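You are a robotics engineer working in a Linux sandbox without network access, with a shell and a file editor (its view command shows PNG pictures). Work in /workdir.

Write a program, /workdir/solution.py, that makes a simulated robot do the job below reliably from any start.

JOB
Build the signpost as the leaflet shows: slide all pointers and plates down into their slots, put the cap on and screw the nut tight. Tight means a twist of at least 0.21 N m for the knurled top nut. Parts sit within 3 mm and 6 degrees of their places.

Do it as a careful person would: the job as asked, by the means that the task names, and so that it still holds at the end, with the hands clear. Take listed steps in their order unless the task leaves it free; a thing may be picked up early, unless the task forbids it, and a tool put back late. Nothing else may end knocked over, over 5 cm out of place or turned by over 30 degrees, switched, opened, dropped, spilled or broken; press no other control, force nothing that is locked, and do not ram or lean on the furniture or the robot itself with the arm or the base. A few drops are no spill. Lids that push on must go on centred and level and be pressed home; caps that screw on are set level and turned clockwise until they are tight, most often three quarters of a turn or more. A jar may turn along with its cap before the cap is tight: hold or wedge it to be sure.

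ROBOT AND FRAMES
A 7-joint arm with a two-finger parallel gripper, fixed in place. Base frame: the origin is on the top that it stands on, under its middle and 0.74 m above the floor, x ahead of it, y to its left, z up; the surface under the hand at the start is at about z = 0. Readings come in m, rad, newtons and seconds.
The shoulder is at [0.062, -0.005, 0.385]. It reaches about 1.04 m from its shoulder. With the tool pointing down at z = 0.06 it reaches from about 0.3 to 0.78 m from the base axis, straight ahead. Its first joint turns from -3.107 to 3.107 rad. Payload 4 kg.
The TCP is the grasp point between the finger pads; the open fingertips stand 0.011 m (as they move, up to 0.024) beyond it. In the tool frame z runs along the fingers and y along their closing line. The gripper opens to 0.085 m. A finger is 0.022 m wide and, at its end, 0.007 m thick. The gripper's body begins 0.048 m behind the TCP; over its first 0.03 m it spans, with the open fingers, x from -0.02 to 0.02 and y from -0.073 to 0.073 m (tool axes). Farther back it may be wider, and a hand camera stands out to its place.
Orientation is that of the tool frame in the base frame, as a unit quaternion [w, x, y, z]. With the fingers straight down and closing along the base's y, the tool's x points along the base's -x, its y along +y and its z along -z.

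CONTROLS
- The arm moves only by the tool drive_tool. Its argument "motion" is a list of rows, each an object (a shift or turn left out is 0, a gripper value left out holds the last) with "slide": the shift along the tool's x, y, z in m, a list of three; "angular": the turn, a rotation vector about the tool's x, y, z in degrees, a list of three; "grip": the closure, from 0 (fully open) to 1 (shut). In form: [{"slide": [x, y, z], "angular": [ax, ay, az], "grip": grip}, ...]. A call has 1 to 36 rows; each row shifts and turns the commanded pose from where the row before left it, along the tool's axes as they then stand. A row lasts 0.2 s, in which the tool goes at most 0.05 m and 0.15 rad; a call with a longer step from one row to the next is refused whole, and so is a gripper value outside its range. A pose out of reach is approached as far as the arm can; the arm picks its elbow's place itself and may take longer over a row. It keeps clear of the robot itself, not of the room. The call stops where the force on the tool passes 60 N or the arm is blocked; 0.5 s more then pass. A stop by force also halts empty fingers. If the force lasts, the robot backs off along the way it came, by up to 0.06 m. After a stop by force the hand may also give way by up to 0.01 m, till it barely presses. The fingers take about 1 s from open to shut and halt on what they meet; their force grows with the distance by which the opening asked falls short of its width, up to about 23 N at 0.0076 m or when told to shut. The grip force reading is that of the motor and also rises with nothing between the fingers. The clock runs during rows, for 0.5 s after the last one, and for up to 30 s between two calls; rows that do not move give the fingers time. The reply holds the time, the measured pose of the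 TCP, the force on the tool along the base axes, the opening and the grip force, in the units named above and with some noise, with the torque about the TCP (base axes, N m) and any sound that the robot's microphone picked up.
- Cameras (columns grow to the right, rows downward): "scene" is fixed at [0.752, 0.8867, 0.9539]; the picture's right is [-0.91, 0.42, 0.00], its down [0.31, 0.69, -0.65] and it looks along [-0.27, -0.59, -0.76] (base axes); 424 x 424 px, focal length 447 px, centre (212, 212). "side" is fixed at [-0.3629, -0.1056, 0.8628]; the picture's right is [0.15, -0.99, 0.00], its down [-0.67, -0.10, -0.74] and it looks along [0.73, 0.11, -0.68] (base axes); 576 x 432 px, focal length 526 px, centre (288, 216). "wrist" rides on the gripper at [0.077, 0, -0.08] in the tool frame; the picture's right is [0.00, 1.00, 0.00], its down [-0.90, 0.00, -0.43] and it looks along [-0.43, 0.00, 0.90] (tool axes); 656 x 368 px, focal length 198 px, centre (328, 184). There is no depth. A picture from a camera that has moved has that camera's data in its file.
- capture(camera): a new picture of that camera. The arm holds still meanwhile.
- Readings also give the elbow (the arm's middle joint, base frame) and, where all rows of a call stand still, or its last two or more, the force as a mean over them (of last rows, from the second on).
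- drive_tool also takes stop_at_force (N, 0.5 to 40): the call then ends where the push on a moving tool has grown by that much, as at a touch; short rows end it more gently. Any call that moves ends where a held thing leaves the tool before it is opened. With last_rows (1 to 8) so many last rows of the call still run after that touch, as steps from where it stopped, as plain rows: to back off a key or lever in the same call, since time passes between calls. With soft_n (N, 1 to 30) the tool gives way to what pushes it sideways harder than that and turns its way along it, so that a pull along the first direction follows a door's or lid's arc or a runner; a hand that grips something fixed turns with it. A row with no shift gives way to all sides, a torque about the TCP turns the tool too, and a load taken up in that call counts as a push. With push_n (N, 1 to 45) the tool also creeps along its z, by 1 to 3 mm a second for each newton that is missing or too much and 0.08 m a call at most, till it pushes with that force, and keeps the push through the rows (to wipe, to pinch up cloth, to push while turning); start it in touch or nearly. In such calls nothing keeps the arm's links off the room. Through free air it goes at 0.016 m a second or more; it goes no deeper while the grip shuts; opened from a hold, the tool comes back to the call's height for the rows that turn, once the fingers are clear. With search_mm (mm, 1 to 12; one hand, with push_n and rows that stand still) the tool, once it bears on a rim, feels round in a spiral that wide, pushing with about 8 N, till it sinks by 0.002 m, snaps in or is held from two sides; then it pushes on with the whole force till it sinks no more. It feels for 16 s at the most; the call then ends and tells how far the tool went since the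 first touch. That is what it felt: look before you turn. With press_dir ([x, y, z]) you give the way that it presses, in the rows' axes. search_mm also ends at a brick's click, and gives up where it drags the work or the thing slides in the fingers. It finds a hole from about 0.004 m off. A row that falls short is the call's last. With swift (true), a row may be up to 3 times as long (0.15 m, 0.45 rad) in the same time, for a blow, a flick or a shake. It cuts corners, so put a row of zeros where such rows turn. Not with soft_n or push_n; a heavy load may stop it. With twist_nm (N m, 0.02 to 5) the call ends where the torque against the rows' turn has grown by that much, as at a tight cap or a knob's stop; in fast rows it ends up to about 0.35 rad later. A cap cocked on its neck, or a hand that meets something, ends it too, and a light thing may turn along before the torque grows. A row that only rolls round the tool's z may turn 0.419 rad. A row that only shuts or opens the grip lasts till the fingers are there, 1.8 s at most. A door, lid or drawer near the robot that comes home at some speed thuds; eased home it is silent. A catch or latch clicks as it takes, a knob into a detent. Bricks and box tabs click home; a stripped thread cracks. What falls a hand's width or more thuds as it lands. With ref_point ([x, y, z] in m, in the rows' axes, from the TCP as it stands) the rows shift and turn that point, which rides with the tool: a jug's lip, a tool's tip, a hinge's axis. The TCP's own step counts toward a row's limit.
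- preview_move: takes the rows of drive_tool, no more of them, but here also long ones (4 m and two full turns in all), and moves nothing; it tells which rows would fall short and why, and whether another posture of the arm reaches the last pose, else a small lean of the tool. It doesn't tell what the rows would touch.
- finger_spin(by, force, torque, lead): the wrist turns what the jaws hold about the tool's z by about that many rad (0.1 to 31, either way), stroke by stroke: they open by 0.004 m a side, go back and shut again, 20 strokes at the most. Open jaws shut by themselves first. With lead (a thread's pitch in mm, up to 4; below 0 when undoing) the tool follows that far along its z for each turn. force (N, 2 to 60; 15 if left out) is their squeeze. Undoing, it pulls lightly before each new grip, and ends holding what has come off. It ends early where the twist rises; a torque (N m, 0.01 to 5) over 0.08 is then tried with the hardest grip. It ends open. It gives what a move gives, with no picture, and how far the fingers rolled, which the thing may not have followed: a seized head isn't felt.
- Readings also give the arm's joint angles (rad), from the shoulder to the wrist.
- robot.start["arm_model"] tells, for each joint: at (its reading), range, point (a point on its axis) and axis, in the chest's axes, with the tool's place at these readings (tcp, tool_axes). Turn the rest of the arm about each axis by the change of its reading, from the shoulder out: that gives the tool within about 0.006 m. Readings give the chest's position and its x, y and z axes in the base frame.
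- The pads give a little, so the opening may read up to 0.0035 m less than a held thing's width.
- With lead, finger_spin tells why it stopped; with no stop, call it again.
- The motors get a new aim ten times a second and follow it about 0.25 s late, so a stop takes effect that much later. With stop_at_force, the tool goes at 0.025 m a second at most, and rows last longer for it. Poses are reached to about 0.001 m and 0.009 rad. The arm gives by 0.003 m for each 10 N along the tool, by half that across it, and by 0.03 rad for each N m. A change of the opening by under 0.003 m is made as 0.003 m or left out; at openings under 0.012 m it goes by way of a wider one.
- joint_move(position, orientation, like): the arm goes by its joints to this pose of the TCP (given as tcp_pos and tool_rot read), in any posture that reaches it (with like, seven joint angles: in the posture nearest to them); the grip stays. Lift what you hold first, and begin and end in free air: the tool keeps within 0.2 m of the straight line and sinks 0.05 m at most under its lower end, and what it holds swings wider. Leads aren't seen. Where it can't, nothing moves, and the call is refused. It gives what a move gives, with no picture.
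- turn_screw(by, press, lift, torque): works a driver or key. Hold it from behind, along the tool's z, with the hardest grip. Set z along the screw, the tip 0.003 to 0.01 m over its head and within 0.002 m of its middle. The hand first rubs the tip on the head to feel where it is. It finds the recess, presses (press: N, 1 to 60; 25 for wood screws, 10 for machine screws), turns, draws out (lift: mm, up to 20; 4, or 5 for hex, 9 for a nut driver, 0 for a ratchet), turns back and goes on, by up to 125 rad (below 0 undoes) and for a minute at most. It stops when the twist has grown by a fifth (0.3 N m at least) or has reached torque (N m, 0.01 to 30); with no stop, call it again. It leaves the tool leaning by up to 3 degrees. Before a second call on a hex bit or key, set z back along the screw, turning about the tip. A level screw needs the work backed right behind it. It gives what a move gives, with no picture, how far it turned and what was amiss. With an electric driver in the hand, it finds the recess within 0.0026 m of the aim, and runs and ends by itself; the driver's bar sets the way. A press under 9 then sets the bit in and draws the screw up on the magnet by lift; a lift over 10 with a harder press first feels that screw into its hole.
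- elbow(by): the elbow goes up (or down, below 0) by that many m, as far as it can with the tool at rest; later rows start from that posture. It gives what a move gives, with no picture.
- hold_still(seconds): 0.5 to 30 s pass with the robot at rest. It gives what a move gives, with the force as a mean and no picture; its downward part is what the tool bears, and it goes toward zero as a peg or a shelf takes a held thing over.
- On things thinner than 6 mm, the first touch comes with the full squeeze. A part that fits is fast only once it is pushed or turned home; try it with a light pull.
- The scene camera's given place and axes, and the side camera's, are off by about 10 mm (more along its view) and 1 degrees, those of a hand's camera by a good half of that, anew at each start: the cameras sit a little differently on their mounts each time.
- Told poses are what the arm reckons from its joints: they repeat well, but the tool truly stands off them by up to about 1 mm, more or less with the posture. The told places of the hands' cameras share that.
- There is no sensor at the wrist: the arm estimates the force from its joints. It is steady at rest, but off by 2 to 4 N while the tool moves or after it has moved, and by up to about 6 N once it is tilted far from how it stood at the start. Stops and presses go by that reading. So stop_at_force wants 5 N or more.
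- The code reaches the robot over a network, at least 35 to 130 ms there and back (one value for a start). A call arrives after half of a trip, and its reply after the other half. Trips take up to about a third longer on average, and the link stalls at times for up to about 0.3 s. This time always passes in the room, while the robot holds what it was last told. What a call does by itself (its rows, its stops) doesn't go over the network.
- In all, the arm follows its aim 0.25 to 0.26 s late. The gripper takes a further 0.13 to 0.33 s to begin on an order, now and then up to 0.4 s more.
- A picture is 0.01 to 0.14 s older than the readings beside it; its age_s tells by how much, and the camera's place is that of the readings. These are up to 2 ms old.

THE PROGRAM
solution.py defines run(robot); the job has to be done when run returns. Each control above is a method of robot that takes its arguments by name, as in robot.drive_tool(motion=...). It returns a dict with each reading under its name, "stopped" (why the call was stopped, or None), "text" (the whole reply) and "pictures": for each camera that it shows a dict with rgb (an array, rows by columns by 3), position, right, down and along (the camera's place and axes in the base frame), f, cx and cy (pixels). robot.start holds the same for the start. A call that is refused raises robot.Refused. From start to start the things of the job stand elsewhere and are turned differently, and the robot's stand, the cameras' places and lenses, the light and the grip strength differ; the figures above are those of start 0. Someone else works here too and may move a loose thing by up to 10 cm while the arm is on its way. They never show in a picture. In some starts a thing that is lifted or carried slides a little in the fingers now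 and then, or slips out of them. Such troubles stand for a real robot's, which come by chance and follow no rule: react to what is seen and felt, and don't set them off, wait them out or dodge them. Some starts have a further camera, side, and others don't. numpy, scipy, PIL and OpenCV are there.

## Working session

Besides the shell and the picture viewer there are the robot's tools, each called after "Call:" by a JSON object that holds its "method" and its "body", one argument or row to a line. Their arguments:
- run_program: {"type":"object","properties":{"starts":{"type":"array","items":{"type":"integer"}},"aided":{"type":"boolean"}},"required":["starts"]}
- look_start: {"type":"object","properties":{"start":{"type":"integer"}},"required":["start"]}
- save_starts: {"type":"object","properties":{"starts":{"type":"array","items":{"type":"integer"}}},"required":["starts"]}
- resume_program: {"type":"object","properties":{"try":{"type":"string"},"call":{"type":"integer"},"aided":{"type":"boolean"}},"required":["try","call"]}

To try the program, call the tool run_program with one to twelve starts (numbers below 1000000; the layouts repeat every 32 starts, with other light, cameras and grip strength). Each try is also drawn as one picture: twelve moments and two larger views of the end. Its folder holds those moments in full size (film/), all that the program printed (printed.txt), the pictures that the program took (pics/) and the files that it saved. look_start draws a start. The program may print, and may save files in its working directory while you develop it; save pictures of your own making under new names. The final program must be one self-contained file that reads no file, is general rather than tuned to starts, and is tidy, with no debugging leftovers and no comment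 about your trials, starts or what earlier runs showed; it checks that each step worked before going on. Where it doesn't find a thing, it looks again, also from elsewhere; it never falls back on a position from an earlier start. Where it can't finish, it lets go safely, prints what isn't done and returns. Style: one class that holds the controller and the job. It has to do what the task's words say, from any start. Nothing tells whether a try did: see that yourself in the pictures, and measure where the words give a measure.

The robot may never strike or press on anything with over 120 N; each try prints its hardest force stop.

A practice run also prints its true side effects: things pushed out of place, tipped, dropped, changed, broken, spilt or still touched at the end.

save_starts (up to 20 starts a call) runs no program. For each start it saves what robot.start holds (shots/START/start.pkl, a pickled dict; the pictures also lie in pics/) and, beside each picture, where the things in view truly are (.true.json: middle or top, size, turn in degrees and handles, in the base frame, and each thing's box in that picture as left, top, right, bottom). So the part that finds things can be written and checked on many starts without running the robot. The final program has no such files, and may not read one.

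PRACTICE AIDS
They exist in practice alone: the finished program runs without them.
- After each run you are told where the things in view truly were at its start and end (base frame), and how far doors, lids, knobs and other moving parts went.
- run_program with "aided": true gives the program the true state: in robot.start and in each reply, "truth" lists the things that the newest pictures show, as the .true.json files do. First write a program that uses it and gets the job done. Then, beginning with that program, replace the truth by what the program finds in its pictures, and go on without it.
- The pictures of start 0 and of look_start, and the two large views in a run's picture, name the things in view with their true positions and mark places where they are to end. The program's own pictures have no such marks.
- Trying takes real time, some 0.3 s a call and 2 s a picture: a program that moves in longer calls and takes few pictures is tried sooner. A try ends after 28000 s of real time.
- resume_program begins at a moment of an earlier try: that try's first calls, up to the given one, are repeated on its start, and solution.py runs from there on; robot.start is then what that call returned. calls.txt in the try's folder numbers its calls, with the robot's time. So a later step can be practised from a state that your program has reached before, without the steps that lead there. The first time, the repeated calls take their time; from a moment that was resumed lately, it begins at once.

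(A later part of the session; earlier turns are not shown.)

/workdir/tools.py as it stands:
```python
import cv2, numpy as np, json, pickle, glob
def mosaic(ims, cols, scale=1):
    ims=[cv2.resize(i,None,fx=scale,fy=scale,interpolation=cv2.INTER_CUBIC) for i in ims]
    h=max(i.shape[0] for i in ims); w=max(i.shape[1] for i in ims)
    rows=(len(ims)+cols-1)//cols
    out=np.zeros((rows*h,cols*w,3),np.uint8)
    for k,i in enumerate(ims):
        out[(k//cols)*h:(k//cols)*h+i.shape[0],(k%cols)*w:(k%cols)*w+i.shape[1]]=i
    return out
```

```bash
cd /workdir && cat src/e_ctrl.py src/d_arm.py
```

```text
# ---------------------------------------------------------------- the controller and the job

BACK = 0.05                     # the hand's straight way to a part and away from it
LIFT = 0.045                    # a part's straight way up from the table
HOVER = 0.03                    # and down to the post
ENGAGED = 0.04                  # a T that is this deep in its slot slides on by itself
STRAIGHT_WRIST = 0.2            # rad; with its wrist straighter than this, a pose does not fix the arm's posture
LEVERS = np.array([3, 3, 2, 2, 1.2, 1.2, 0.6])      # about how far each joint moves the hand, in proportion
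DOUBTFUL = 0.25                 # a likeness that is worth a closer look
REGRASP = 4                     # what setting a part down to grasp it anew counts among the costs

Setback = RuntimeError          # a step did not work: the job looks again and takes another go at it


class SignpostBuilder:
    """The controller and the job."""

    def __init__(self, robot):
        self.robot = robot
        self.arm = arm_model(robot.start)
        self.chance = np.random.default_rng(0)
        self.read(robot.start)
        self.aim = self.tool                    # the commanded pose
        self.mount = None                       # the hand camera's pose in the tool frame
        self.post = None
        self.room = [TABLE]                     # what never moves, as boxes
        self.things = {}                        # where the other things were last seen
        self.done = []
        self.on_post = None                     # the part that went to the post and is yet to be checked there
        self.held = None                        # the part in the hand, and its hold
        self.hold = None
        self.grasped = None                     # its pose in the tool frame at the grasp, and as last measured
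        self.in_hand = None

    # ------------------------------------------------------------ moving

    def read(self, reply):
        w, x, y, z = reply['tool_rot']
        self.tool = frame(Rotation.from_quat([x, y, z, w]).as_matrix().T, reply['tcp_pos'])
        self.angles = np.array(reply['joint angles'])
        self.opening = reply['width']
        self.reply = reply
        return reply

    def drive(self, poses, step=0.02, **options):
        """Go straight from pose to pose. Tells why the arm stopped short, or None."""
        rows, at = [], self.aim
        for goal in poses:
            change = step_of(inverse(at) @ goal)
            count = int(np.ceil(max(np.linalg.norm(change[:3]) / step, np.linalg.norm(change[3:]) / 0.1, 1)))
            rows += [at @ nudge(change * (k + 1) / count) for k in range(count)]
            at = goal
        for first in range(0, len(rows), 36):
            part = rows[first:first + 36]
            steps = [step_of(inverse(a) @ b) for a, b in zip([self.aim] + part, part)]
            motion = [{'slide': s[:3].tolist(), 'angular': np.degrees(s[3:]).tolist()} for s in steps]
            stopped = self.read(self.robot.drive_tool(motion=motion, **options))['stopped']
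            if stopped or np.abs(step_of(inverse(part[-1]) @ self.tool) / [1, 1, 1, 8, 8, 8]).max() > 0.006:
                self.aim = self.tool
                return stopped or 'it fell short'
            self.aim = part[-1]
        return None

    def move(self, *poses, **options):
        """Drive through free air."""
        stopped = self.drive(poses, **options)
        if stopped:
            raise Setback(f'the arm stopped: {stopped}')

    def set_fingers(self, opening):
        self.read(self.robot.drive_tool(motion=[{'grip': float(np.clip(1 - opening / 0.085, 0, 1))}]))

    def obstacles(self, without=(), things=None):
        boxes = list(self.room)
        if self.post is not None and 'leaflet' not in self.things:
            boxes.append(box(self.post, (-650, 100, 0), (650, 440, 275)))
        for name, pose in (self.things if things is None else things).items():
            if name != self.held and name not in without:
                fall = pose[2, 3] - seat_of(name)[2, 3] if name == self.on_post else 0      # it may yet slide down
                boxes += [box(shift(z=-down) @ pose, *bounds) for bounds in BULK[kind_of(name)]
                          for down in np.linspace(0, fall, int(abs(fall) / 0.02 + 1.9))]
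        return boxes

    def own_balls(self):
        """The hand and its load as balls in the tool frame."""
        balls = hand_balls(self.opening)
        return np.vstack([balls, carried(self.in_hand[None], BALLS[kind_of(self.held)])[0]]) if self.held else balls

    def arm_gap(self, angles, boxes, balls):
        """The least gap of the arm's links to the boxes, and of the hand's balls to the arm itself."""
        tool, points, _ = forward(self.arm, angles)
        links, hand = arm_balls(points), carried(tool, balls[::3])
        own = np.linalg.norm(hand[:, :, None, :3] - links[:, None, :9, :3], axis=3)
        own = (own - hand[:, :, None, 3] - links[:, None, :9, 3]).min((1, 2))
        return np.min([gaps(links[:, :10], boxes + ROBOT_STAND), gaps(links[:, 10:], boxes + ROBOT_STAND),
                       gaps(links[:, 6:], [ROBOT_COLUMN]), own], 0)

    @staticmethod
    def hand_gap(poses, boxes, balls):
        return gaps(carried(poses, balls), boxes + ROBOT_STAND + [ROBOT_COLUMN])

    def room_at(self, poses):
        """The gap that the arm, the hand and its load would keep to everything at these poses close by."""
        boxes, balls = self.obstacles(), self.own_balls()
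        angles, miss = settle(self.arm, poses, np.tile(self.angles, (len(poses), 1)))
        gap = np.minimum(self.hand_gap(poses, boxes, balls), self.arm_gap(angles, boxes, balls))
        return np.where((miss < 1e-3) & np.isfinite(strain(self.arm, angles)), gap, -1)

    def posture_costs(self, chains):
        """For chains of tool poses that are driven in one posture: all postures' joint angles, and their costs."""
        angles, costs = [], []
        for swivel in (0, 0.35, -0.35, 0.7, -0.7):
            chain = postures(self.arm, chains.reshape(-1, 4, 4), swivel).reshape(*chains.shape[:2], 7)
            jump = np.abs(np.diff(chain, axis=1, prepend=chain[:, :1])).max((1, 2))
            angles.append(chain)
            costs.append(np.where(jump < 1.2, strain(self.arm, chain).max(1), np.inf)
                         + abs(swivel) + 2 * (chain[..., 5].min(1) < STRAIGHT_WRIST))
        return np.stack(angles, 1), np.stack(costs, 1)

    def reach_costs(self, chains, costs):
        """The costs of the chains with that of their best posture, not yet minding what the arm may meet."""
        costs = np.array(costs, float)
        open_ = np.isfinite(costs)
        if open_.any():
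            costs[open_] += self.posture_costs(chains[open_])[1].min(1)
        return costs

    def choose(self, chains, costs, boxes, balls, travel_cost=0.1):
        """The cheapest chain of tool poses that the arm can follow: its index and first joint angles, or None."""
        indices = np.flatnonzero(np.isfinite(costs))
        if not len(indices):
            return None
        angles, extra = self.posture_costs(chains[indices])
        total = extra + np.asarray(costs)[indices, None] + travel_cost * np.abs(angles[:, :, 0] - self.angles).max(2)
        order = np.argsort(total, axis=None)[:min(np.isfinite(total).sum(), 1200)]
        for first in range(0, len(order), 40):
            index, posture = np.unravel_index(order[first:first + 40], total.shape)
            exact, miss = settle(self.arm, np.vstack(chains[indices[index]]), np.vstack(angles[index, posture]))
            fine = (miss < 5e-4) & np.isfinite(strain(self.arm, exact)) & (self.arm_gap(exact, boxes, balls) > 0.008)
            for k in np.flatnonzero(fine.reshape(len(index), -1).all(1)):
                return indices[index[k]], exact[k * chains.shape[1]]
        return None

    def route(self, goal, detour):
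        """Joint angles to pass, from where the arm is to the goal, that keep it and its load clear of everything.
        detour rules out the plain ways."""
        boxes, balls = self.obstacles(), self.own_balls()
        ends = np.array([self.angles, goal])

        def gaps_at(angles):
            tool = forward(self.arm, angles)[0]
            return tool[:, :3, 3], np.c_[self.hand_gap(tool, boxes, balls), self.arm_gap(angles, boxes, balls)]
        end_places, end_gaps = gaps_at(ends)

        def free(a, b):
            count = int(np.abs((b - a) * LEVERS).sum() / 0.08) + 2
            places, found = gaps_at(np.linspace(a, b, count))
            away = np.linalg.norm(places[:, None] - end_places, axis=2, keepdims=True)
            return (found >= np.minimum((end_gaps - 0.003 + 0.1 * away).min(1), 0.025)).all()

        def raised(angles, height):
            pose = forward(self.arm, angles)[0][0]
            outward = np.linalg.norm(pose[:2, 3]) - np.clip(np.linalg.norm(pose[:2, 3]), 0.4, 0.55)
            pose[:3, 3] += height * (UP - 1.5 * outward * unit(pose[:3, 3] * [1, 1, 0]))
            return np.clip(settle(self.arm, pose, angles, 5)[0][0], *(self.arm.limits + [0.05, -0.05]).T)

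        if not detour and free(*ends):
            return [goal]
        first, last = ([end] + [r for r in (raised(end, h) for h in (0.06, 0.12, 0.2, 0.3))
                                if r[5] > STRAIGHT_WRIST and free(end, r)] for end in ends)
        for _, i, j in sorted((i + j, i, j) for i in range(len(first)) for j in range(len(last)))[1:]:
            if not detour and free(first[i], last[j]):
                return [first[i]][:i] + [last[j]][:j] + [goal]
        return self.explore(first, last, free)

    def explore(self, first, last, free):
        """Grow random trees of postures from both ends of a way until they meet. Each begins with an end and the
        postures that are free from it. Gives the corners of the way, at least two, or None."""
        trees = [[[end]] + [[end, angles] for angles in near] for end, *near in (first, last)]

        def nearest(tree, angles):
            return min(tree, key=lambda way: np.linalg.norm((way[-1] - angles) * LEVERS))
        for side in [0, 1] * 400:
            tree = trees[1 - side if self.chance.random() < 0.2 else side]
            target = self.chance.normal(tree[self.chance.integers(len(tree))][-1], self.chance.uniform(0.1, 0.9))
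            way = nearest(trees[side], target)
            steps = (way[-1] + share * (target - way[-1]) for share in (1, 0.4, 0.15))
            angles = next((step for step in steps if np.isfinite(strain(self.arm, step)) and step[5] > STRAIGHT_WRIST
                           and free(way[-1], step)), None)
            if angles is None:
                continue
            trees[side].append(way + [angles])
            other = nearest(trees[1 - side], angles)
            if free(angles, other[-1]):
                way = (way + [angles] + other[::-1])[::1 - 2 * side]
                for k in range(len(way) - 2, 0, -1):
                    if len(way) > 3 and free(way[k - 1], way[k + 1]):
                        del way[k]
                return way[1:]
        return None

    def swing(self, pose, angles):
        """Take the arm by its joints to the pose, in this posture. Tells whether the robot took the order."""
        x, y, z, w = Rotation.from_matrix(pose[:3, :3]).as_quat().tolist()
        try:
            reply = self.robot.joint_move(position=pose[:3, 3].tolist(), orientation=[w, x, y, z], like=angles.tolist())
        except self.robot.Refused:
            return False
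        self.read(reply)
        self.aim = self.tool if reply['stopped'] else pose
        if reply['stopped']:
            raise Setback(f'the arm stopped: {reply["stopped"]}')
        return True

    def travel(self, pose, corners):
        """Bring the tool to the pose, by way of these joint angles. Tells whether it got there."""
        for corner in corners:
            count = int(np.abs((corner - self.angles) * [1, 1, 1, 1, 0.7, 0.7, 0.4]).max() / 0.9) + 1
            for angles in np.linspace(self.angles, corner, count + 1)[1:-1]:
                if abs(angles[5]) > STRAIGHT_WRIST:
                    self.swing(forward(self.arm, angles)[0][0], angles)
            if not self.swing(pose if corner is corners[-1] else forward(self.arm, corner)[0][0], corner):
                return False
        return True

    def get_clear(self):
        """Draw the hand up or back until it is in free air."""
        for _ in range(6):
            ways = np.array([self.aim, shift(z=0.025) @ self.aim, self.aim @ shift(z=-0.025)])
            gap = self.hand_gap(ways, self.obstacles(), self.own_balls())
            if gap[0] > 0.001:
                return
            self.drive([ways[1 + gap[1:].argmax()]], step=0.01, stop_at_force=10)

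    def go_to_best(self, chains, costs, travel_cost=0.1):
        """Travel to the start of the cheapest of these chains that the arm can get to and follow. Gives its index."""
        costs = np.array(costs, float)
        self.get_clear()
        for _ in range(8):
            choice = self.choose(chains, costs, self.obstacles(), self.own_balls(), travel_cost)
            if choice is None:
                break
            index, goal = choice
            for detour in (False, True):
                corners = self.route(goal, detour)
                if corners is None:
                    break
                if self.travel(chains[index, 0], corners):
                    return index
            costs[index] = np.inf
        raise Setback('no clear way for the arm')

    def go_to_free(self, poses, costs):
        clear = self.hand_gap(poses, self.obstacles(), self.own_balls()) > 0.025
        return self.go_to_best(poses[:, None], np.where(clear, costs, np.inf), 0.3)


# ---------------------------------------------------------------- the arm

def arm_model(start):
    """The joints' axes at the start's readings, in the base frame, and what the closed-form solver needs."""
    told = start['arm_model']
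    chest = frame(start['chest axes'], start['chest position'])
    axes = unit(np.array(told['axis']) @ chest[:3, :3].T)
    arm = SimpleNamespace(at=np.array(told['at']), limits=np.array(told['range']), points=apply(chest, told['point']),
                          axes=axes, cross=np.array([np.cross(np.eye(3), a) for a in axes]),
                          tool=chest @ frame(told['tool_axes'], told['tcp']))
    tool, joints, _ = forward(arm, np.zeros(7))
    arm.shoulder = np.r_[joints[0, 0, :2], joints[0, 1, 2]]
    arm.upper, arm.fore, arm.hand = np.diff(np.r_[joints[0, [1, 3, 5], 2], tool[0, 2, 3]])
    arm.upright = tool[0, :3, :3]
    return arm


def forward(arm, angles):
    """For rows of joint angles: the tool's poses, and the joints' points and axes."""
    change = np.atleast_2d(angles) - arm.at
    moved = np.tile(np.eye(4), (len(change), 1, 1))
    points, axes = np.empty((2, len(change), 7, 3))
    for j, (point, cross) in enumerate(zip(arm.points, arm.cross)):
        points[:, j] = moved[:, :3, :3] @ point + moved[:, :3, 3]
        axes[:, j] = moved[:, :3, :3] @ arm.axes[j]
        angle = change[:, j, None, None]
        moved[:, :3, :3] = moved[:, :3, :3] @ (np.eye(3) + np.sin(angle) * cross + (1 - np.cos(angle)) * cross @ cross)
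        moved[:, :3, 3] = points[:, j] - moved[:, :3, :3] @ point
    return moved @ arm.tool, points, axes


def settle(arm, poses, angles, steps=8):
    """The joint angles near the given ones that reach the poses, and by how far they miss."""
    angles = np.atleast_2d(angles).copy()
    for _ in range(steps):
        tool, points, axes = forward(arm, angles)
        twist = Rotation.from_matrix(poses[..., :3, :3] @ tool[:, :3, :3].transpose(0, 2, 1)).as_rotvec()
        error = np.c_[poses[..., :3, 3] - tool[:, :3, 3], 0.3 * twist]
        rates = np.concatenate([np.cross(axes, tool[:, None, :3, 3] - points), 0.3 * axes], 2)
        pull = np.linalg.solve(rates.transpose(0, 2, 1) @ rates + 1e-4 * np.eye(6), error[..., None])
        angles += np.clip((rates @ pull)[..., 0], -0.3, 0.3)
    return angles, np.linalg.norm(error, axis=1)


def postures(arm, poses, swivel):
    """Closed-form joint angles with the elbow swung out of the vertical by swivel, leaving out the small
    offsets of the links. The wrist always bends the same way. Rows out of reach have a straight elbow."""
    reach = poses[:, :3, 3] - arm.hand * poses[:, :3, 2] - arm.shoulder
    length = np.linalg.norm(reach, axis=1)
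    way = unit(reach)
    above = unit(UP - way * way[:, 2:])
    lift = np.arccos(np.clip((arm.upper ** 2 + length ** 2 - arm.fore ** 2) / (2 * arm.upper * length), -1, 1))
    aside = np.cos(swivel) * above + np.sin(swivel) * np.cross(way, above)
    upper = np.cos(lift)[:, None] * way + np.sin(lift)[:, None] * aside
    ahead = np.where((upper[:, :2] * way[:, :2]).sum(1) < 0, -1, 1)
    first, second = np.arctan2(ahead * upper[:, 1], ahead * upper[:, 0]), ahead * np.arccos(upper[:, 2].clip(-1, 1))
    fore = Rotation.from_euler('ZY', np.c_[first, second]).inv().apply(unit(reach - arm.upper * upper))
    third, fourth = -np.arctan2(fore[:, 1], fore[:, 0]), np.arccos(fore[:, 2].clip(-1, 1))
    elbow = Rotation.from_euler('ZY', np.c_[first, second]) * Rotation.from_euler('ZY', np.c_[-third, fourth])
    wrist = elbow.inv().as_matrix() @ poses[:, :3, :3] @ arm.upright.T
    return np.c_[first, second, third, fourth, -np.arctan2(wrist[:, 1, 2], wrist[:, 0, 2]),
                 np.arccos(wrist[:, 2, 2].clip(-1, 1)), -np.arctan2(wrist[:, 2, 1], -wrist[:, 2, 0])]


def strain(arm, angles):
    """How awkward postures are: 0 well inside the joints' ranges, infinite outside them."""
    room = np.minimum(angles - arm.limits[:, 0] - [0, 0, 0, 0.17, 0, 0, 0], arm.limits[:, 1] - angles)
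    return np.where(room.min(-1) > 0.03, (np.maximum(0, 1 - room / 0.4) ** 2).sum(-1), np.inf)


def box(pose, low, high):
    """An obstacle: the box from low to high (mm) in the frame of the pose."""
    low, high = np.array(low) / 1000, np.array(high) / 1000
    return SimpleNamespace(local=inverse(pose @ shift(*(low + high) / 2)), half=(high - low) / 2)


def gaps(balls, boxes):
    """For rows of balls: each row's least gap to any of the boxes, up to FAR."""
    def distance(points, obstacle):
        out = np.abs(apply(obstacle.local, points)) - obstacle.half
        return np.sqrt((np.maximum(out, 0) ** 2).sum(-1)) + np.minimum(out.max(-1), 0)
    middle = balls[..., :3].mean(1)
    size = (np.linalg.norm(balls[..., :3] - middle[:, None], axis=2) + balls[..., 3]).max(1)
    least = np.full(len(balls), FAR)
    for obstacle in boxes:
        near = distance(middle, obstacle) - size < least
        if near.any():
            least[near] = np.minimum(least[near], (distance(balls[near, :, :3], obstacle) - balls[near, :, 3]).min(1))
    return least


def carried(poses, balls):
    """Balls of the tool frame, placed at each of the poses."""
    centres = apply_each(poses, balls[:, :3])
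    return np.concatenate([centres, np.broadcast_to(balls[:, 3:], (*centres.shape[:2], 1))], 2)


def arm_balls(points):
    """The arm as balls, from its joints' points; the first six are the upper arm and the elbow."""
    links = [(1, 3, s, 0.058) for s in (0.2, 0.36, 0.52, 0.68, 0.84)] + [(3, 5, 0, 0.072)]
    links += [(3, 5, s, 0.052) for s in (0.2, 0.4, 0.6, 0.8)] + [(5, 6, 0, 0.057)]
    links += [(5, 6, s, 0.045) for s in (0.25, 0.5, 0.75)]
    a, b, share, radius = np.array(links).T
    centres = points[:, a.astype(int)] * (1 - share[:, None]) + points[:, b.astype(int)] * share[:, None]
    return np.concatenate([centres, np.broadcast_to(radius[:, None], (*centres.shape[:2], 1))], 2)


FAR = 0.08
ROBOT_STAND = [box(np.eye(4), (-105, -145, 0), (120, 225, 103)), box(np.eye(4), (-85, 145, 0), (-15, 215, 1500))]
ROBOT_COLUMN = box(np.eye(4), (5, -55, 0), (115, 55, 440))
TABLE = box(np.eye(4), (-3000, -3000, -1000), (3000, 3000, 0))


def stance_costs(kind):
    """For each stance and hold: what it costs to set the part down so from that hold."""
    holds, costs = HOLDS[kind], []
    for stance, cost in STANCES[kind]:
        gap = np.zeros(len(holds.gape))
        for gape in np.unique(holds.gape):
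            rows = holds.gape == gape
            gap[rows] = gaps(carried(stance @ holds.grip[rows], hand_balls(gape)), [TABLE])
        slant = np.arccos(-(stance @ holds.grip)[:, 2, 2].clip(-1, 1))
        costs.append(np.where((gap > 0.001) & (slant < 1.65), cost + 0.3 * slant, np.inf))
    return np.array(costs)


SETTING_DOWN = {kind: stance_costs(kind) for kind in STANCES}
```

```bash
cd /workdir && cat src/f_look.py
```

```text
    # ------------------------------------------------------------ looking

    def look(self):
        """A picture of the hand's camera."""
        view = make_view(self.robot.capture(camera='wrist')['pictures']['wrist'])
        if self.mount is None:
            self.mount = inverse(self.tool) @ view.pose
        view.tool, view.pose = self.tool, self.tool @ self.mount
        links = arm_balls(forward(self.arm, self.angles)[1])[0, :10]
        paint(view.clear, view, [apply(view.tool, part) for part in finger_outlines(self.opening)]
              + [ball[:3] + ball[3] * grid_of(*[(0.8, 0.8)] * 3) for ball in links], 0)
        view.clear = cv2.erode(view.clear, np.ones((5, 5)) if self.post is not None else np.ones((25, 25)))
        return view

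    def look_at(self, target, distance, dislike=None):
        """A picture of the target from about that distance. dislike gives a cost for each place of the camera."""
        eyes, costs = [], []
        for side, slant, stretch in product(range(0, 360, 20), (12, 25, 38, 50, 62), (1, 1.3, 1.7)):
            eyes.append(shift(*target) @ turn('z', side) @ turn('y', slant) @ shift(z=distance * stretch))
            costs.append(slant / 40 + 3 * (stretch - 1))
        eyes = np.array(eyes)
        costs = costs + (dislike(eyes[:, :3, 3]) if dislike else np.zeros(len(eyes)))
        rolls = np.array([turn('x', 180) @ turn('z', roll) @ turn('x', -17) for roll in range(30, 360, 60)])
        poses = (eyes[:, None] @ rolls @ inverse(self.mount)).reshape(-1, 4, 4)
        self.go_to_free(poses, np.repeat(costs, len(rolls)) + np.arccos(-poses[:, 2, 2].clip(-1, 1)))
        return self.look()

    def look_closely(self, name, pose, earlier=(), from_the_side=False):
        """A picture that shows the thing's face unhidden, from another side than the earlier pictures."""
        shape, (length, _), _, _ = KINDS[kind_of(name)]
        middle, marks = middle_of(name, pose), apply(pose, shape.core[::3])
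        face = {'pointer': pose[:3, 1], 'plate': pose[:3, 0], 'cap': pose[:3, 2], 'nut': UP}[kind_of(name)]
        one_sided = name == 'house name plate' and face[2] > -0.5 and not any(
            apply(inverse(pose), view.pose[:3, 3])[0] > 0.05 for view in earlier)
        screens = [(POST, self.post), (ROBOT, np.eye(4))]
        screens += [(shape_of(n), p) for n, p in self.things.items() if n != name and n in STEPS]

        def dislike(eyes):
            ways = unit(eyes - middle)
            hidden = [np.any([blocked(s, p, eye, marks, 0.99) for s, p in screens], 0).mean() for eye in eyes]
            same = sum(np.maximum(0, 1 - np.linalg.norm(ways - unit(v.pose[:3, 3] - middle), axis=1) / 0.9)
                       for v in earlier)
            facing = ways @ face if one_sided else np.abs(ways @ face)
            return (6 * np.array(hidden) + 4 * np.maximum(0, 0.55 - facing) + 4 * same
                    + 6 * from_the_side * ways[:, 2])
        return self.look_at(middle, 0.17 + 0.35 * length, dislike)

    def find_post(self):
        """Find the post, tell its front by the slots, and learn on it how the hand's camera truly sits."""
        views = [make_view(self.robot.capture(camera='scene')['pictures']['scene']), self.look()]
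        roll = -np.sign(self.angles[6] + 1e-3) * np.radians(100)
        for _ in range(3):
            for place, votes in post_sites(views):
                if votes > 0.4 or (len(views) == 4 and votes > 0.05):
                    try:
                        return self.inspect_post(place)
                    except Setback:
                        self.room = [TABLE]
            angles = np.r_[self.angles[:6], np.clip(self.angles[6] + roll, -2.8, 2.8)]
            self.travel(forward(self.arm, angles)[0][0], [angles])
            views.append(self.look())
        raise Setback('the post was not found')

    def over_post(self, place, height, degrees):
        """Take the upright hand over a place, with its camera on the side of one of these bearings."""
        poses = np.array([shift(*place[:2], height) @ turn('z', d) @ shift(x) @ turn('x', 180)
                          for x in (-0.02, 0.01) for d in degrees])
        self.go_to_free(poses, np.repeat([0, 0.5], len(degrees)))
        return self.look()

    def inspect_post(self, place):
        self.room = [TABLE, box(shift(*place), (-70, -70, 0), (70, 70, 255))]
        views = [self.over_post(place, 0.34, range(0, 360, 20))]
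        post, match = post_in(views[0], shift(*place), 0.045, range(0, 360, 5))
        if match < 0.3:
            raise Setback('no post here')
        bearing = heading(self.aim)
        for offset in sorted((90, 180, 270), reverse=bool(self.angles[6] > 0)):
            with suppress(Setback):
                views.append(self.over_post(post[:2, 3], 0.305, bearing + offset + np.array([0, 10, -10])))
        views.append(self.over_post(post[:2, 3], 0.42, heading(self.aim) + np.array([0, 15, -15])))
        mount, post, match = calibrate(views, self.mount, post, rough=True)
        if match < 0.35:
            raise Setback('no post here')
        self.mount, self.post = mount, post
        wall = box(post, (-2000, 1000 * BENCH[1] - 10, 0), (2000, 1000, 2000))
        self.room = [TABLE, wall] + [box(post, *bounds) for bounds in BULK['post']]
        return views

    def refine_post(self, views):
        """Slanted views of the post's top settle what the upright ones leave open."""
        top, slanted = apply(self.post, [0, 0, POST_TOP]), []
        for side in (30, 150, 270):
            wanted = apply(self.post @ shift(z=POST_TOP) @ turn('z', side) @ turn('y', 55), 0.13 * UP)
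            slanted.append(self.look_at(top, 0.13, lambda eyes: 40 * np.linalg.norm(eyes - wanted, axis=1)))
        self.mount, self.post, _ = calibrate(views + slanted, self.mount, self.post, rough=False)

    def table_only(self, views, but):
        """The views with all blanked out that is known not to be the thing asked for, or a base of it."""
        for shape, pose in ((ROBOT, np.eye(4)), (POST, self.post), (POST_FOOT, self.post)):
            views = without(views, shape, pose)
        if but == 'leaflet':
            return views
        views = without(views, BENCH_TOP, self.post, outside=True)
        bases = {'plate': ['rack', 'stand'], 'rack': []}.get(kind_of(but), ['rack'])
        for name, pose in self.things.items():
            if name not in (but, self.held) and kind_of(name) not in bases:
                views = without(views, shape_of(name), pose)
        return views

    def expected(self, name):
        """Poses where the thing is likely to be: where it was, or for a plate beside the other one."""
        if name in self.things:
            return [self.things[name]]
        beside = self.things.get('snowflake plate')
        return [beside @ shift(y=y) for y in (0.09, -0.09)] if name == 'house name plate' and beside is not None else []

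    def stand_under_plates(self):
        """The stand shows too little of itself while the plates are in it, but they tell where it is."""
        plates = [self.things.get(name) for name in STEPS if kind_of(name) == 'plate']
        if all(pose is not None and pose[2, 3] > 0.04 for pose in plates):
            a, b = (pose[:2, 3] + 0.0055 * pose[:2, 0] for pose in plates)
            if np.linalg.norm(a - b) < 0.12:
                return shift(*(a + b) / 2) @ turn('z', np.degrees(np.arctan2(*(a - b)[::-1])))
        return None

    def search(self, name, views, close_by=True):
        """The thing's likeness in these views and its pose. The place where it is expected has the first say."""
        if name == 'plate stand' and self.stand_under_plates() is not None:
            return 1, self.stand_under_plates()
        views, finds = self.table_only(views, name), []

        def weighed(score, pose):
            if name == 'brown pointer' and pose is not None:    # the wooden stands look much like it, but for its words
                score = min(score, 0.7) * (0.3 + 0.85 * ramp(legibility(views, name, pose).max(), 0.3, 0.65))
            return score, pose

        for pose in self.expected(name):
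            site = shift(*middle_of(name, pose)[:2]) @ turn('z', heading(pose) + 90 * (kind_of(name) == 'plate'))
            finds += [weighed(*polish(views, name, pose)), weighed(*place_at(views, name, site, self.chance))]
        score, pose = best_of(finds)
        bar = score + 0.3 * (score > DOUBTFUL)
        for site in sites(views, name, self.post, 6 if name == 'brown pointer' else 3) if bar < 0.7 else []:
            found = weighed(*place_at(views, name, site, self.chance))
            if found[0] > bar:
                bar, (score, pose) = found[0], found
        if close_by and score > DOUBTFUL:
            found = weighed(*propped(views, name, pose, self.chance))
            if found[0] > max(score + 0.1, 0.5):
                score, pose = found
        two_ways = pose is not None and kind_of(name) in ('pointer', 'plate', 'cap')
        return score, turned_over(name, pose) if two_ways and self.right_way_up(name, views, pose) < 0 else pose

    def right_way_up(self, name, views, pose):
        """How strongly its looks, or else where it was before, say that a part's top is where this pose has it."""
        likely = pose[2, 2]
        for last in self.expected(name):        # a sign that topples falls with its top away from where it stood
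            likely += pose[:3, 2] @ (last[:3, 2] + 10 * (middle_of(name, pose) - middle_of(name, last)) * [1, 1, 0])
        if kind_of(name) == 'pointer':
            up, down = legibility(views, name, pose).T
            return np.maximum(up, down) ** 2 @ (up - down) + 0.01 * likely
        if kind_of(name) == 'cap':
            return 3 * likely + sum(recess_lead(view, pose) for view in views)
        return 0.005 * likely + (top_heaviness(views, pose) if name == 'house name plate' else 0)

    def survey(self, views, names):
        """Look over the table's four quarters and note where these things are. Gives those that are in doubt."""
        views, doubtful = list(views), []
        marks = apply(self.post @ shift(*self.chance.uniform(-0.04, 0.04, 2)), lattice((-300, 300), (-170, 130), [0]))
        for mark in sorted(marks, key=lambda m: np.arctan2(m[1], m[0]) * np.sign(-self.tool[1, 3])):
            with suppress(Setback):
                views.append(self.look_at(mark, 0.42))
        for name in names:
            self.things.pop(name, None)
            score, pose = self.search(name, views, close_by=False)
            if score > (0.05 if name in STEPS else DOUBTFUL):
                self.things[name] = pose
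            if score < 0.5:
                doubtful.append(name)
        return doubtful

    def locate(self, name):
        """Measure a thing's pose from close by, and look for it if it is not where it was. Gives the pictures."""
        earlier = []
        for _ in range(6):
            if name not in self.things:
                self.survey(earlier, [name])
                continue
            before = self.things[name]
            views = [self.look_closely(name, before, earlier[-1:])]
            views.append(self.look_closely(name, before, views))
            earlier += views
            score, pose = self.search(name, views)
            if score > 0.37 and np.linalg.norm(middle_of(name, pose) - middle_of(name, before)) < 0.05:
                self.things[name] = pose
                self.check_neighbours(name, views)
                return views
            if score <= 0.37:                   # it may have been moved between the two pictures
                score, pose = self.search(name, views[1:])
            if score > 0.37:
                self.things[name] = pose
            else:
                self.survey(earlier, [name])
        self.things.pop(name, None)
        raise Setback(f'the {name} was not found')

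    def loose(self, but):
        """The other parts that are known to lie about."""
        return [name for name in STEPS if name not in (but, *self.done) and name in self.things]

    def apart(self, name, other):
        return np.linalg.norm(middle_of(name, self.things[name]) - middle_of(other, self.things[other]))

    def check_neighbours(self, name, views):
        """Correct the places of the loose things round a part, where its pictures show them elsewhere."""
        for other in self.loose(name):
            if self.apart(name, other) < 0.16:
                there, _ = polish(self.table_only(views, other), other, self.things[other])
                score, pose = self.search(other, views) if there < 0.3 else (0, None)
                if score > 0.5:
                    self.things[other] = pose

    def gauge(self):
        """Measure how the held part sits between the fingers, against three different backgrounds.
        Tells whether it shows there, and still much as it was grasped."""
        start, views = self.aim, [self.look()]
        for side in (1, -1):
            aside = shift(z=0.008) @ start @ [shift(0.4 * y, y) for y in side * np.array([0.035, 0.02, 0.008, 0])]
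            self.move(aside[np.minimum(self.room_at(aside), 0.008).argmax()])
            views.append(self.look())
        self.move(start)
        self.check_grip()
        match, pose = between_fingers(views, self.mount, self.held, self.grasped)
        if match > 0.3:
            self.in_hand = pose
        return match > 0.3 and abs(step_of(pose @ inverse(self.grasped))[4]) < np.radians(12)

    def sight_post(self, view):
        """By how much this picture shows the post shifted: the arm's own small errors differ with its posture."""
        screens = [(shape_of(self.held), view.tool @ self.in_hand)]
        screens += [(shape_of(name), self.things[name]) for name in self.done]
        seen = fit(POST, self.post, [view], np.array([0.0006, 0.0006, 0, 0, 0, 0]), (2.5, 1.5, 1.2),
                   pair=lambda *given: sharp_edges(*given, screens))
        return seen[:3, 3] - self.post[:3, 3]

    def height_on_post(self, name):
        """How far above its seat the part shows, or None if it isn't on the post."""
        shape, seat = shape_of(name), self.post @ seat_of(name)
        heights = np.arange(-0.003, rise_of(name), 0.001)
        poses, views = np.array([shift(z=h) @ seat for h in heights]), []
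        for _ in range(3):
            views.append(self.look_closely(name, seat, views, from_the_side=True))
            scores = (contrast(views[-1:], shape, colour_of(name), seat, poses)
                      + edge_match(views[-1], shape, seat, poses, [(POST, self.post)]))
            if scores.max() > 0.55:
                return heights[scores.argmax()]
        return None
```

```bash
cd /workdir && cat nt.sh sb.sh mk.sh; cat dev/lib.py; ./nt.sh 052_start119 200 | head -120
```

```text
#!/bin/sh
grep -v '^         \.' runs/$1/notes.txt | cut -c1-${2:-210}
#!/bin/sh
# setbacks etc. of a batch
for d in runs/$1_start*; do echo "== ${d#runs/}"; grep -E 'SETBACK|REFUSED|POSTURE|PRESSED|Traceback|Error|survey|SOUND|STOPPED' $d/notes.txt | grep -v -E 'changed by as much|torque asked|survey$' | sed 's/; the commanded pose is now the measured one//; s/@ attempt//; s/|.\{4\}\]/]/' | cut -c1-${2:-200}; done
#!/bin/sh
cd /workdir; cat src/*.py dev/debug.py dev/trace.py "$@" > solution.py; python -m py_compile solution.py
import sys,glob,pickle,json,time,types
sys.path.insert(0,'/workdir')
exec(''.join(open(f).read() for f in sorted(glob.glob('/workdir/src/*.py'))))
from tools import mosaic
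def truth_pose(t):
    k=kind_of(t['name']); p=shift(*t['centre'])@turn('z',t['yaw'])
    return p@{'pointer':shift(-.1025),'plate':shift(-.0055),'cap':shift(z=-.008),'nut':shift(z=-.0125)}.get(k,np.eye(4))
def run_dir(s):
    return sorted(glob.glob(f'/workdir/runs/00[6-9]_start{s}'))[0]
def load(s):
    d=run_dir(s) if isinstance(s,int) else s; s=int(d.split('start')[-1].strip('/')); L=pickle.load(open(d+'/log.pkl','rb')); L['dir']=d
    if 'start' not in L: L['start']=pickle.load(open(f'/workdir/shots/{s}/start.pkl','rb'))
    fs=sorted([f for f in glob.glob(d+'/pics/*.png') if '/000_' not in f],key=lambda f:int(f.split('/')[-1].split('_')[0]))
    fs=fs[len(fs)-len(L['views']):] if len(fs)-len(L['views']) in (1,2,3) else fs
    assert len(fs)==len(L['views']),(len(fs),len(L['views']))
    for p,f in zip(L['views'],fs): p['rgb']=cv2.imread(f)[...,::-1].copy(); p['file']=f
    return L
def wrist_view(L,p):
    v=make_view(p); r=p['reply'] or L['start']; v.opening=r['width']; w,x,y,z=r['tool_rot']; v.tool=frame(Rotation.from_quat([x,y,z,w]).as_matrix().T,r['tcp_pos'])
    v.pose=v.pose@L['lens'] if 'lens' in L else v.tool@L['mount']
    links=arm_balls(forward(arm_model(L['start']),np.array(r['joint angles']))[1])[0,:10]
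    paint(v.clear,v,[apply(v.tool,q) for q in finger_outlines(v.opening)]+[ball[:3] + ball[3] * grid_of(*[(0.8, 0.8)] * 3) for ball in links],0); v.clear=cv2.erode(v.clear,np.ones((5,5)))
    v.n=p['n']
    return v
class Fake:
    def __init__(s,start): s.start=start
def overlay(v,items,box_=None,scale=6):
    im=np.clip(v.rgb[...,::-1],0,255).astype(np.uint8)
    x0,y0,x1,y1=box_ or (0,0,im.shape[1],im.shape[0])
    im=cv2.resize(im[y0:y1,x0:x1],None,fx=scale,fy=scale,interpolation=cv2.INTER_CUBIC)
    for it in items:
        shape,pose=it[:2]; col=it[2] if len(it)>2 else (0,255,0)
        _,px,_=seen_edges(v,shape,pose,it[3] if len(it)>3 else ())
        for p in px: cv2.circle(im,(int(((p[0]-x0+.5)*scale-.5)*16),int(((p[1]-y0+.5)*scale-.5)*16)),16 if scale>1.5 else 8,col,-1,cv2.LINE_AA,4)
    return im
def mm(step): return np.round(np.array(step)*[1e3,1e3,1e3,57.3,57.3,57.3],2)
np.set_printoptions(suppress=True,linewidth=200)
def state(L,n):
    b=SignpostBuilder(Fake(L['start'])); k=min(k for k in L['snaps'] if k>n) if max(L['snaps'])>n else max(L['snaps']); b.__dict__.update(L['snaps'][k]); b.room[0]=TABLE; return b
def pic(L,n):
    return wrist_view(L,[p for p in L['views'] if p['n']==n][0])

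def angle_between(a,b): return np.degrees(np.arccos(np.clip(np.dot(a,b),-1,1)))
[  31|  54] 12 post [0.2092 0.0991] 90.2 lens [ 6.4 -1.8 -0.1 -0.6 -0.2 -0.3]
[  46| 284] 21 survey
[  96| 319] call 27 POSTURE [-0.54  0.06  0.01  2.19 -0.66  1.44 -1.9 ] [-0.41  0.06  0.14  2.19 -0.66  1.44 -1.9 ]
[ 104| 329] 32 post [0.2093 0.0992] 90.2 lens [ 6.8 -2.3 -0.8 -0.8 -0.3 -0.4]
[ 104| 344] 32 in the way of green pointer : knurled top nut
[ 131| 376] 39 locate knurled top nut d[ 0 -2  0] yaw-0 tilt0/0 0.89 
[ 148| 394] 47  picked (x-4 z28 l-13*) last [0.79, 1, 0.79]
[ 158| 423] 54  gauge (x-4 z28 l-13*) w 0.0297 [-0.6  0.3 -0.6 -0.  -0.  -0. ] d[-2 -1  0] yaw0 tilt0/0 m 0.74
[ 163| 431] call 57 drive_tool STOPPED stopped in row 8: the force on the tool changed by as much as was asked; the commanded pose now lies on the row's line, as far along as the tool got
[ 166| 434] 59  let go
[ 166| 434] 59  parked
[ 181| 465] 63 locate green pointer d[-2 -1  0] yaw0 tilt1/0 0.79 0.45/0.41
[ 196| 483] 71  picked (x160 z19 l30*) last [0.64, 1, 0.66]
[ 207| 505] 79  gauge (x160 z19 l30*) w 0.0038 [-1.   0.1  2.  -0.1 -0.   0.1] d[ 0 -2 -2] yaw0 tilt0/0 m 0.85
[ 212| 512] call 82 drive_tool STOPPED stopped in row 8: the force on the tool changed by as much as was asked; the commanded pose now lies on the row's line, as far along as the tool got
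[ 215| 514] 84  let go
[ 215| 514] 84  parked
[ 226| 528] 89 locate green pointer d[-1 -1 -1] yaw0 tilt0/0 0.85 0.74/0.57
[ 240| 543] 96  picked (x42 z19 l10) last [0.81, 1, 0.69]
[ 242| 545] call 97 joint_move STOPPED the held thing left the tool; the commanded pose is now the measured one
[ 242| 545] 97 SETBACK the arm stopped: the held thing left the tool @ build fit_in over_seat go_to_best travel swing
[ 262| 577] 103 locate green pointer d[-1 -1 -1] yaw-0 tilt0/0 0.82 0.75/0.57
[ 278| 592] 110  picked (x42 z19 l10) last [0.8, 1, 0.68]
[ 283| 598] call 112 joint_move STOPPED the held thing left the tool; the commanded pose is now the measured one
[ 283| 598] 112 SETBACK the arm stopped: the held thing left the tool @ build fit_in over_seat go_to_best travel swing
[ 317| 656] 122 locate green pointer d[-1 -1  0] yaw0 tilt93/90 0.78 0.71/0.56
[ 317| 656] 122 DRAGGED green pointer [0.101 0.13  0.008]
[ 317| 656] 122 SETBACK no hold on the green pointer was in reach @ build fetch pick
[ 338| 695] 127 locate green pointer d[ 0 -1  0] yaw-0 tilt91/90 0.8 0.70/0.57
[ 338| 695] 127 DRAGGED green pointer [0.102 0.131 0.008]
[ 338| 695] 127 SETBACK no hold on the green pointer was in reach @ build fetch pick
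[ 357| 727] 132 locate green pointer d[-1  0  0] yaw0 tilt90/90 0.8 0.70/0.57
[ 357| 727] 132 DRAGGED green pointer [0.102 0.131 0.008]
[ 357| 727] 132 SETBACK no hold on the green pointer was in reach @ build fetch pick
[ 377| 778] 137 locate green pointer d[ 0 -1  1] yaw0 tilt91/90 0.8 0.71/0.57
[ 377| 778] 137 DRAGGED green pointer [0.102 0.13  0.008]
[ 377| 778] 137 SETBACK no hold on the green pointer was in reach @ build fetch pick
[ 396| 815] 142 locate green pointer d[-1 -1  0] yaw0 tilt90/90 0.8 0.71/0.57
[ 396| 815] 142 DRAGGED green pointer [0.102 0.131 0.008]
[ 396| 815] 142 SETBACK no hold on the green pointer was in reach @ build fetch pick
[ 415| 854] 147 locate green pointer d[ 0 -1  0] yaw0 tilt91/90 0.8 0.70/0.56
[ 415| 854] 147 DRAGGED green pointer [0.102 0.131 0.008]
[ 415| 854] 147 SETBACK no hold on the green pointer was in reach @ build fetch pick
[ 435| 897] 152 locate green pointer d[-1 -1  1] yaw0 tilt91/90 0.8 0.71/0.57
[ 435| 897] 152 DRAGGED green pointer [0.102 0.13  0.008]
[ 435| 897] 152 SETBACK no hold on the green pointer was in reach @ build fetch pick
[ 454| 931] 157 locate green pointer d[-1 -1  0] yaw0 tilt90/90 0.8 0.71/0.58
[ 454| 931] 157 DRAGGED green pointer [0.102 0.13  0.008]
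[ 454| 931] 157 SETBACK no hold on the green pointer was in reach @ build fetch pick
[ 472| 963] 162 locate green pointer d[-1 -1  1] yaw0 tilt91/90 0.81 0.71/0.59
[ 472| 963] 162 DRAGGED green pointer [0.102 0.13  0.008]
[ 472| 963] 162 SETBACK no hold on the green pointer was in reach @ build fetch pick
[ 490| 998] 167 locate green pointer d[0 0 0] yaw0 tilt90/90 0.8 0.71/0.57
[ 490| 998] 167 DRAGGED green pointer [0.102 0.131 0.008]
[ 490| 998] 167 SETBACK no hold on the green pointer was in reach @ build fetch pick
[ 508|1026] 172 locate green pointer d[-1  0  0] yaw0 tilt91/90 0.81 0.71/0.57
[ 508|1026] 172 DRAGGED green pointer [0.102 0.131 0.009]
[ 508|1026] 172 SETBACK no hold on the green pointer was in reach @ build fetch pick
[ 526|1064] 177 locate green pointer d[-1  0  0] yaw-0 tilt91/90 0.8 0.71/0.57
[ 526|1064] 177 DRAGGED green pointer [0.101 0.131 0.009]
[ 526|1064] 177 SETBACK no hold on the green pointer was in reach @ build fetch pick
[ 545|1112] 182 locate green pointer d[0 0 0] yaw-0 tilt91/90 0.8 0.70/0.56
[ 545|1112] 182 DRAGGED green pointer [0.102 0.131 0.008]
[ 545|1112] 182 SETBACK no hold on the green pointer was in reach @ build fetch pick
[ 564|1141] 187 locate green pointer d[-1  0  0] yaw0 tilt91/90 0.8 0.71/0.58
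[ 564|1141] 187 DRAGGED green pointer [0.102 0.131 0.008]
[ 564|1141] 187 SETBACK no hold on the green pointer was in reach @ build fetch pick
[ 582|1172] 192 locate green pointer d[-1  0  0] yaw-0 tilt91/90 0.8 0.71/0.57
[ 582|1172] 192 DRAGGED green pointer [0.102 0.131 0.009]
[ 582|1172] 192 SETBACK no hold on the green pointer was in reach @ build fetch pick
[ 601|1204] 197 locate green pointer d[ 0 -1  0] yaw0 tilt91/90 0.8 0.71/0.57
[ 601|1204] 197 DRAGGED green pointer [0.102 0.13  0.008]
[ 601|1204] 197 SETBACK no hold on the green pointer was in reach @ build fetch pick
[ 620|1240] 202 locate green pointer d[0 0 0] yaw-0 tilt91/90 0.8 0.71/0.57
[ 620|1240] 202 DRAGGED green pointer [0.102 0.131 0.009]
[ 620|1240] 202 SETBACK no hold on the green pointer was in reach @ build fetch pick
[ 638|1273] 207 locate green pointer d[-1 -1  0] yaw0 tilt91/90 0.8 0.71/0.57
[ 638|1273] 207 DRAGGED green pointer [0.102 0.131 0.008]
[ 638|1273] 207 SETBACK no hold on the green pointer was in reach @ build fetch pick
[ 641|1276] end 0
```

```bash
cd /workdir && ls runs/052_start119 runs/052_start119/film; cat runs/052_start119/calls.txt | sed -n 92,118p | cut -c1-250
```

```text
runs/052_start119:
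calls.txt
film
film.png
log.pkl
notes.txt
pics
printed.txt
solution.py

runs/052_start119/film:
00_0s.png
01_29s.png
02_46s.png
03_96s.png
04_131s.png
05_166s.png
06_200s.png
07_257s.png
08_333s.png
09_419s.png
10_505s.png
11_641s.png
92 232.7 s capture
93 233.9 s drive_tool
94 236.5 s drive_tool
95 238.0 s drive_tool
96 240.4 s drive_tool
97 242.1 s joint_move
98 243.8 s drive_tool
99 256.7 s joint_move
100 256.8 s capture
101 259.5 s joint_move
102 262.0 s joint_move
103 262.1 s capture
104 265.9 s drive_tool
105 270.2 s joint_move
106 270.3 s capture
107 271.5 s drive_tool
108 274.2 s drive_tool
109 275.6 s drive_tool
110 277.9 s drive_tool
111 280.2 s joint_move
112 282.7 s joint_move
113 284.4 s drive_tool
114 298.4 s joint_move
115 298.4 s capture
116 305.5 s joint_move
117 305.6 s capture
118 311.6 s joint_move
```

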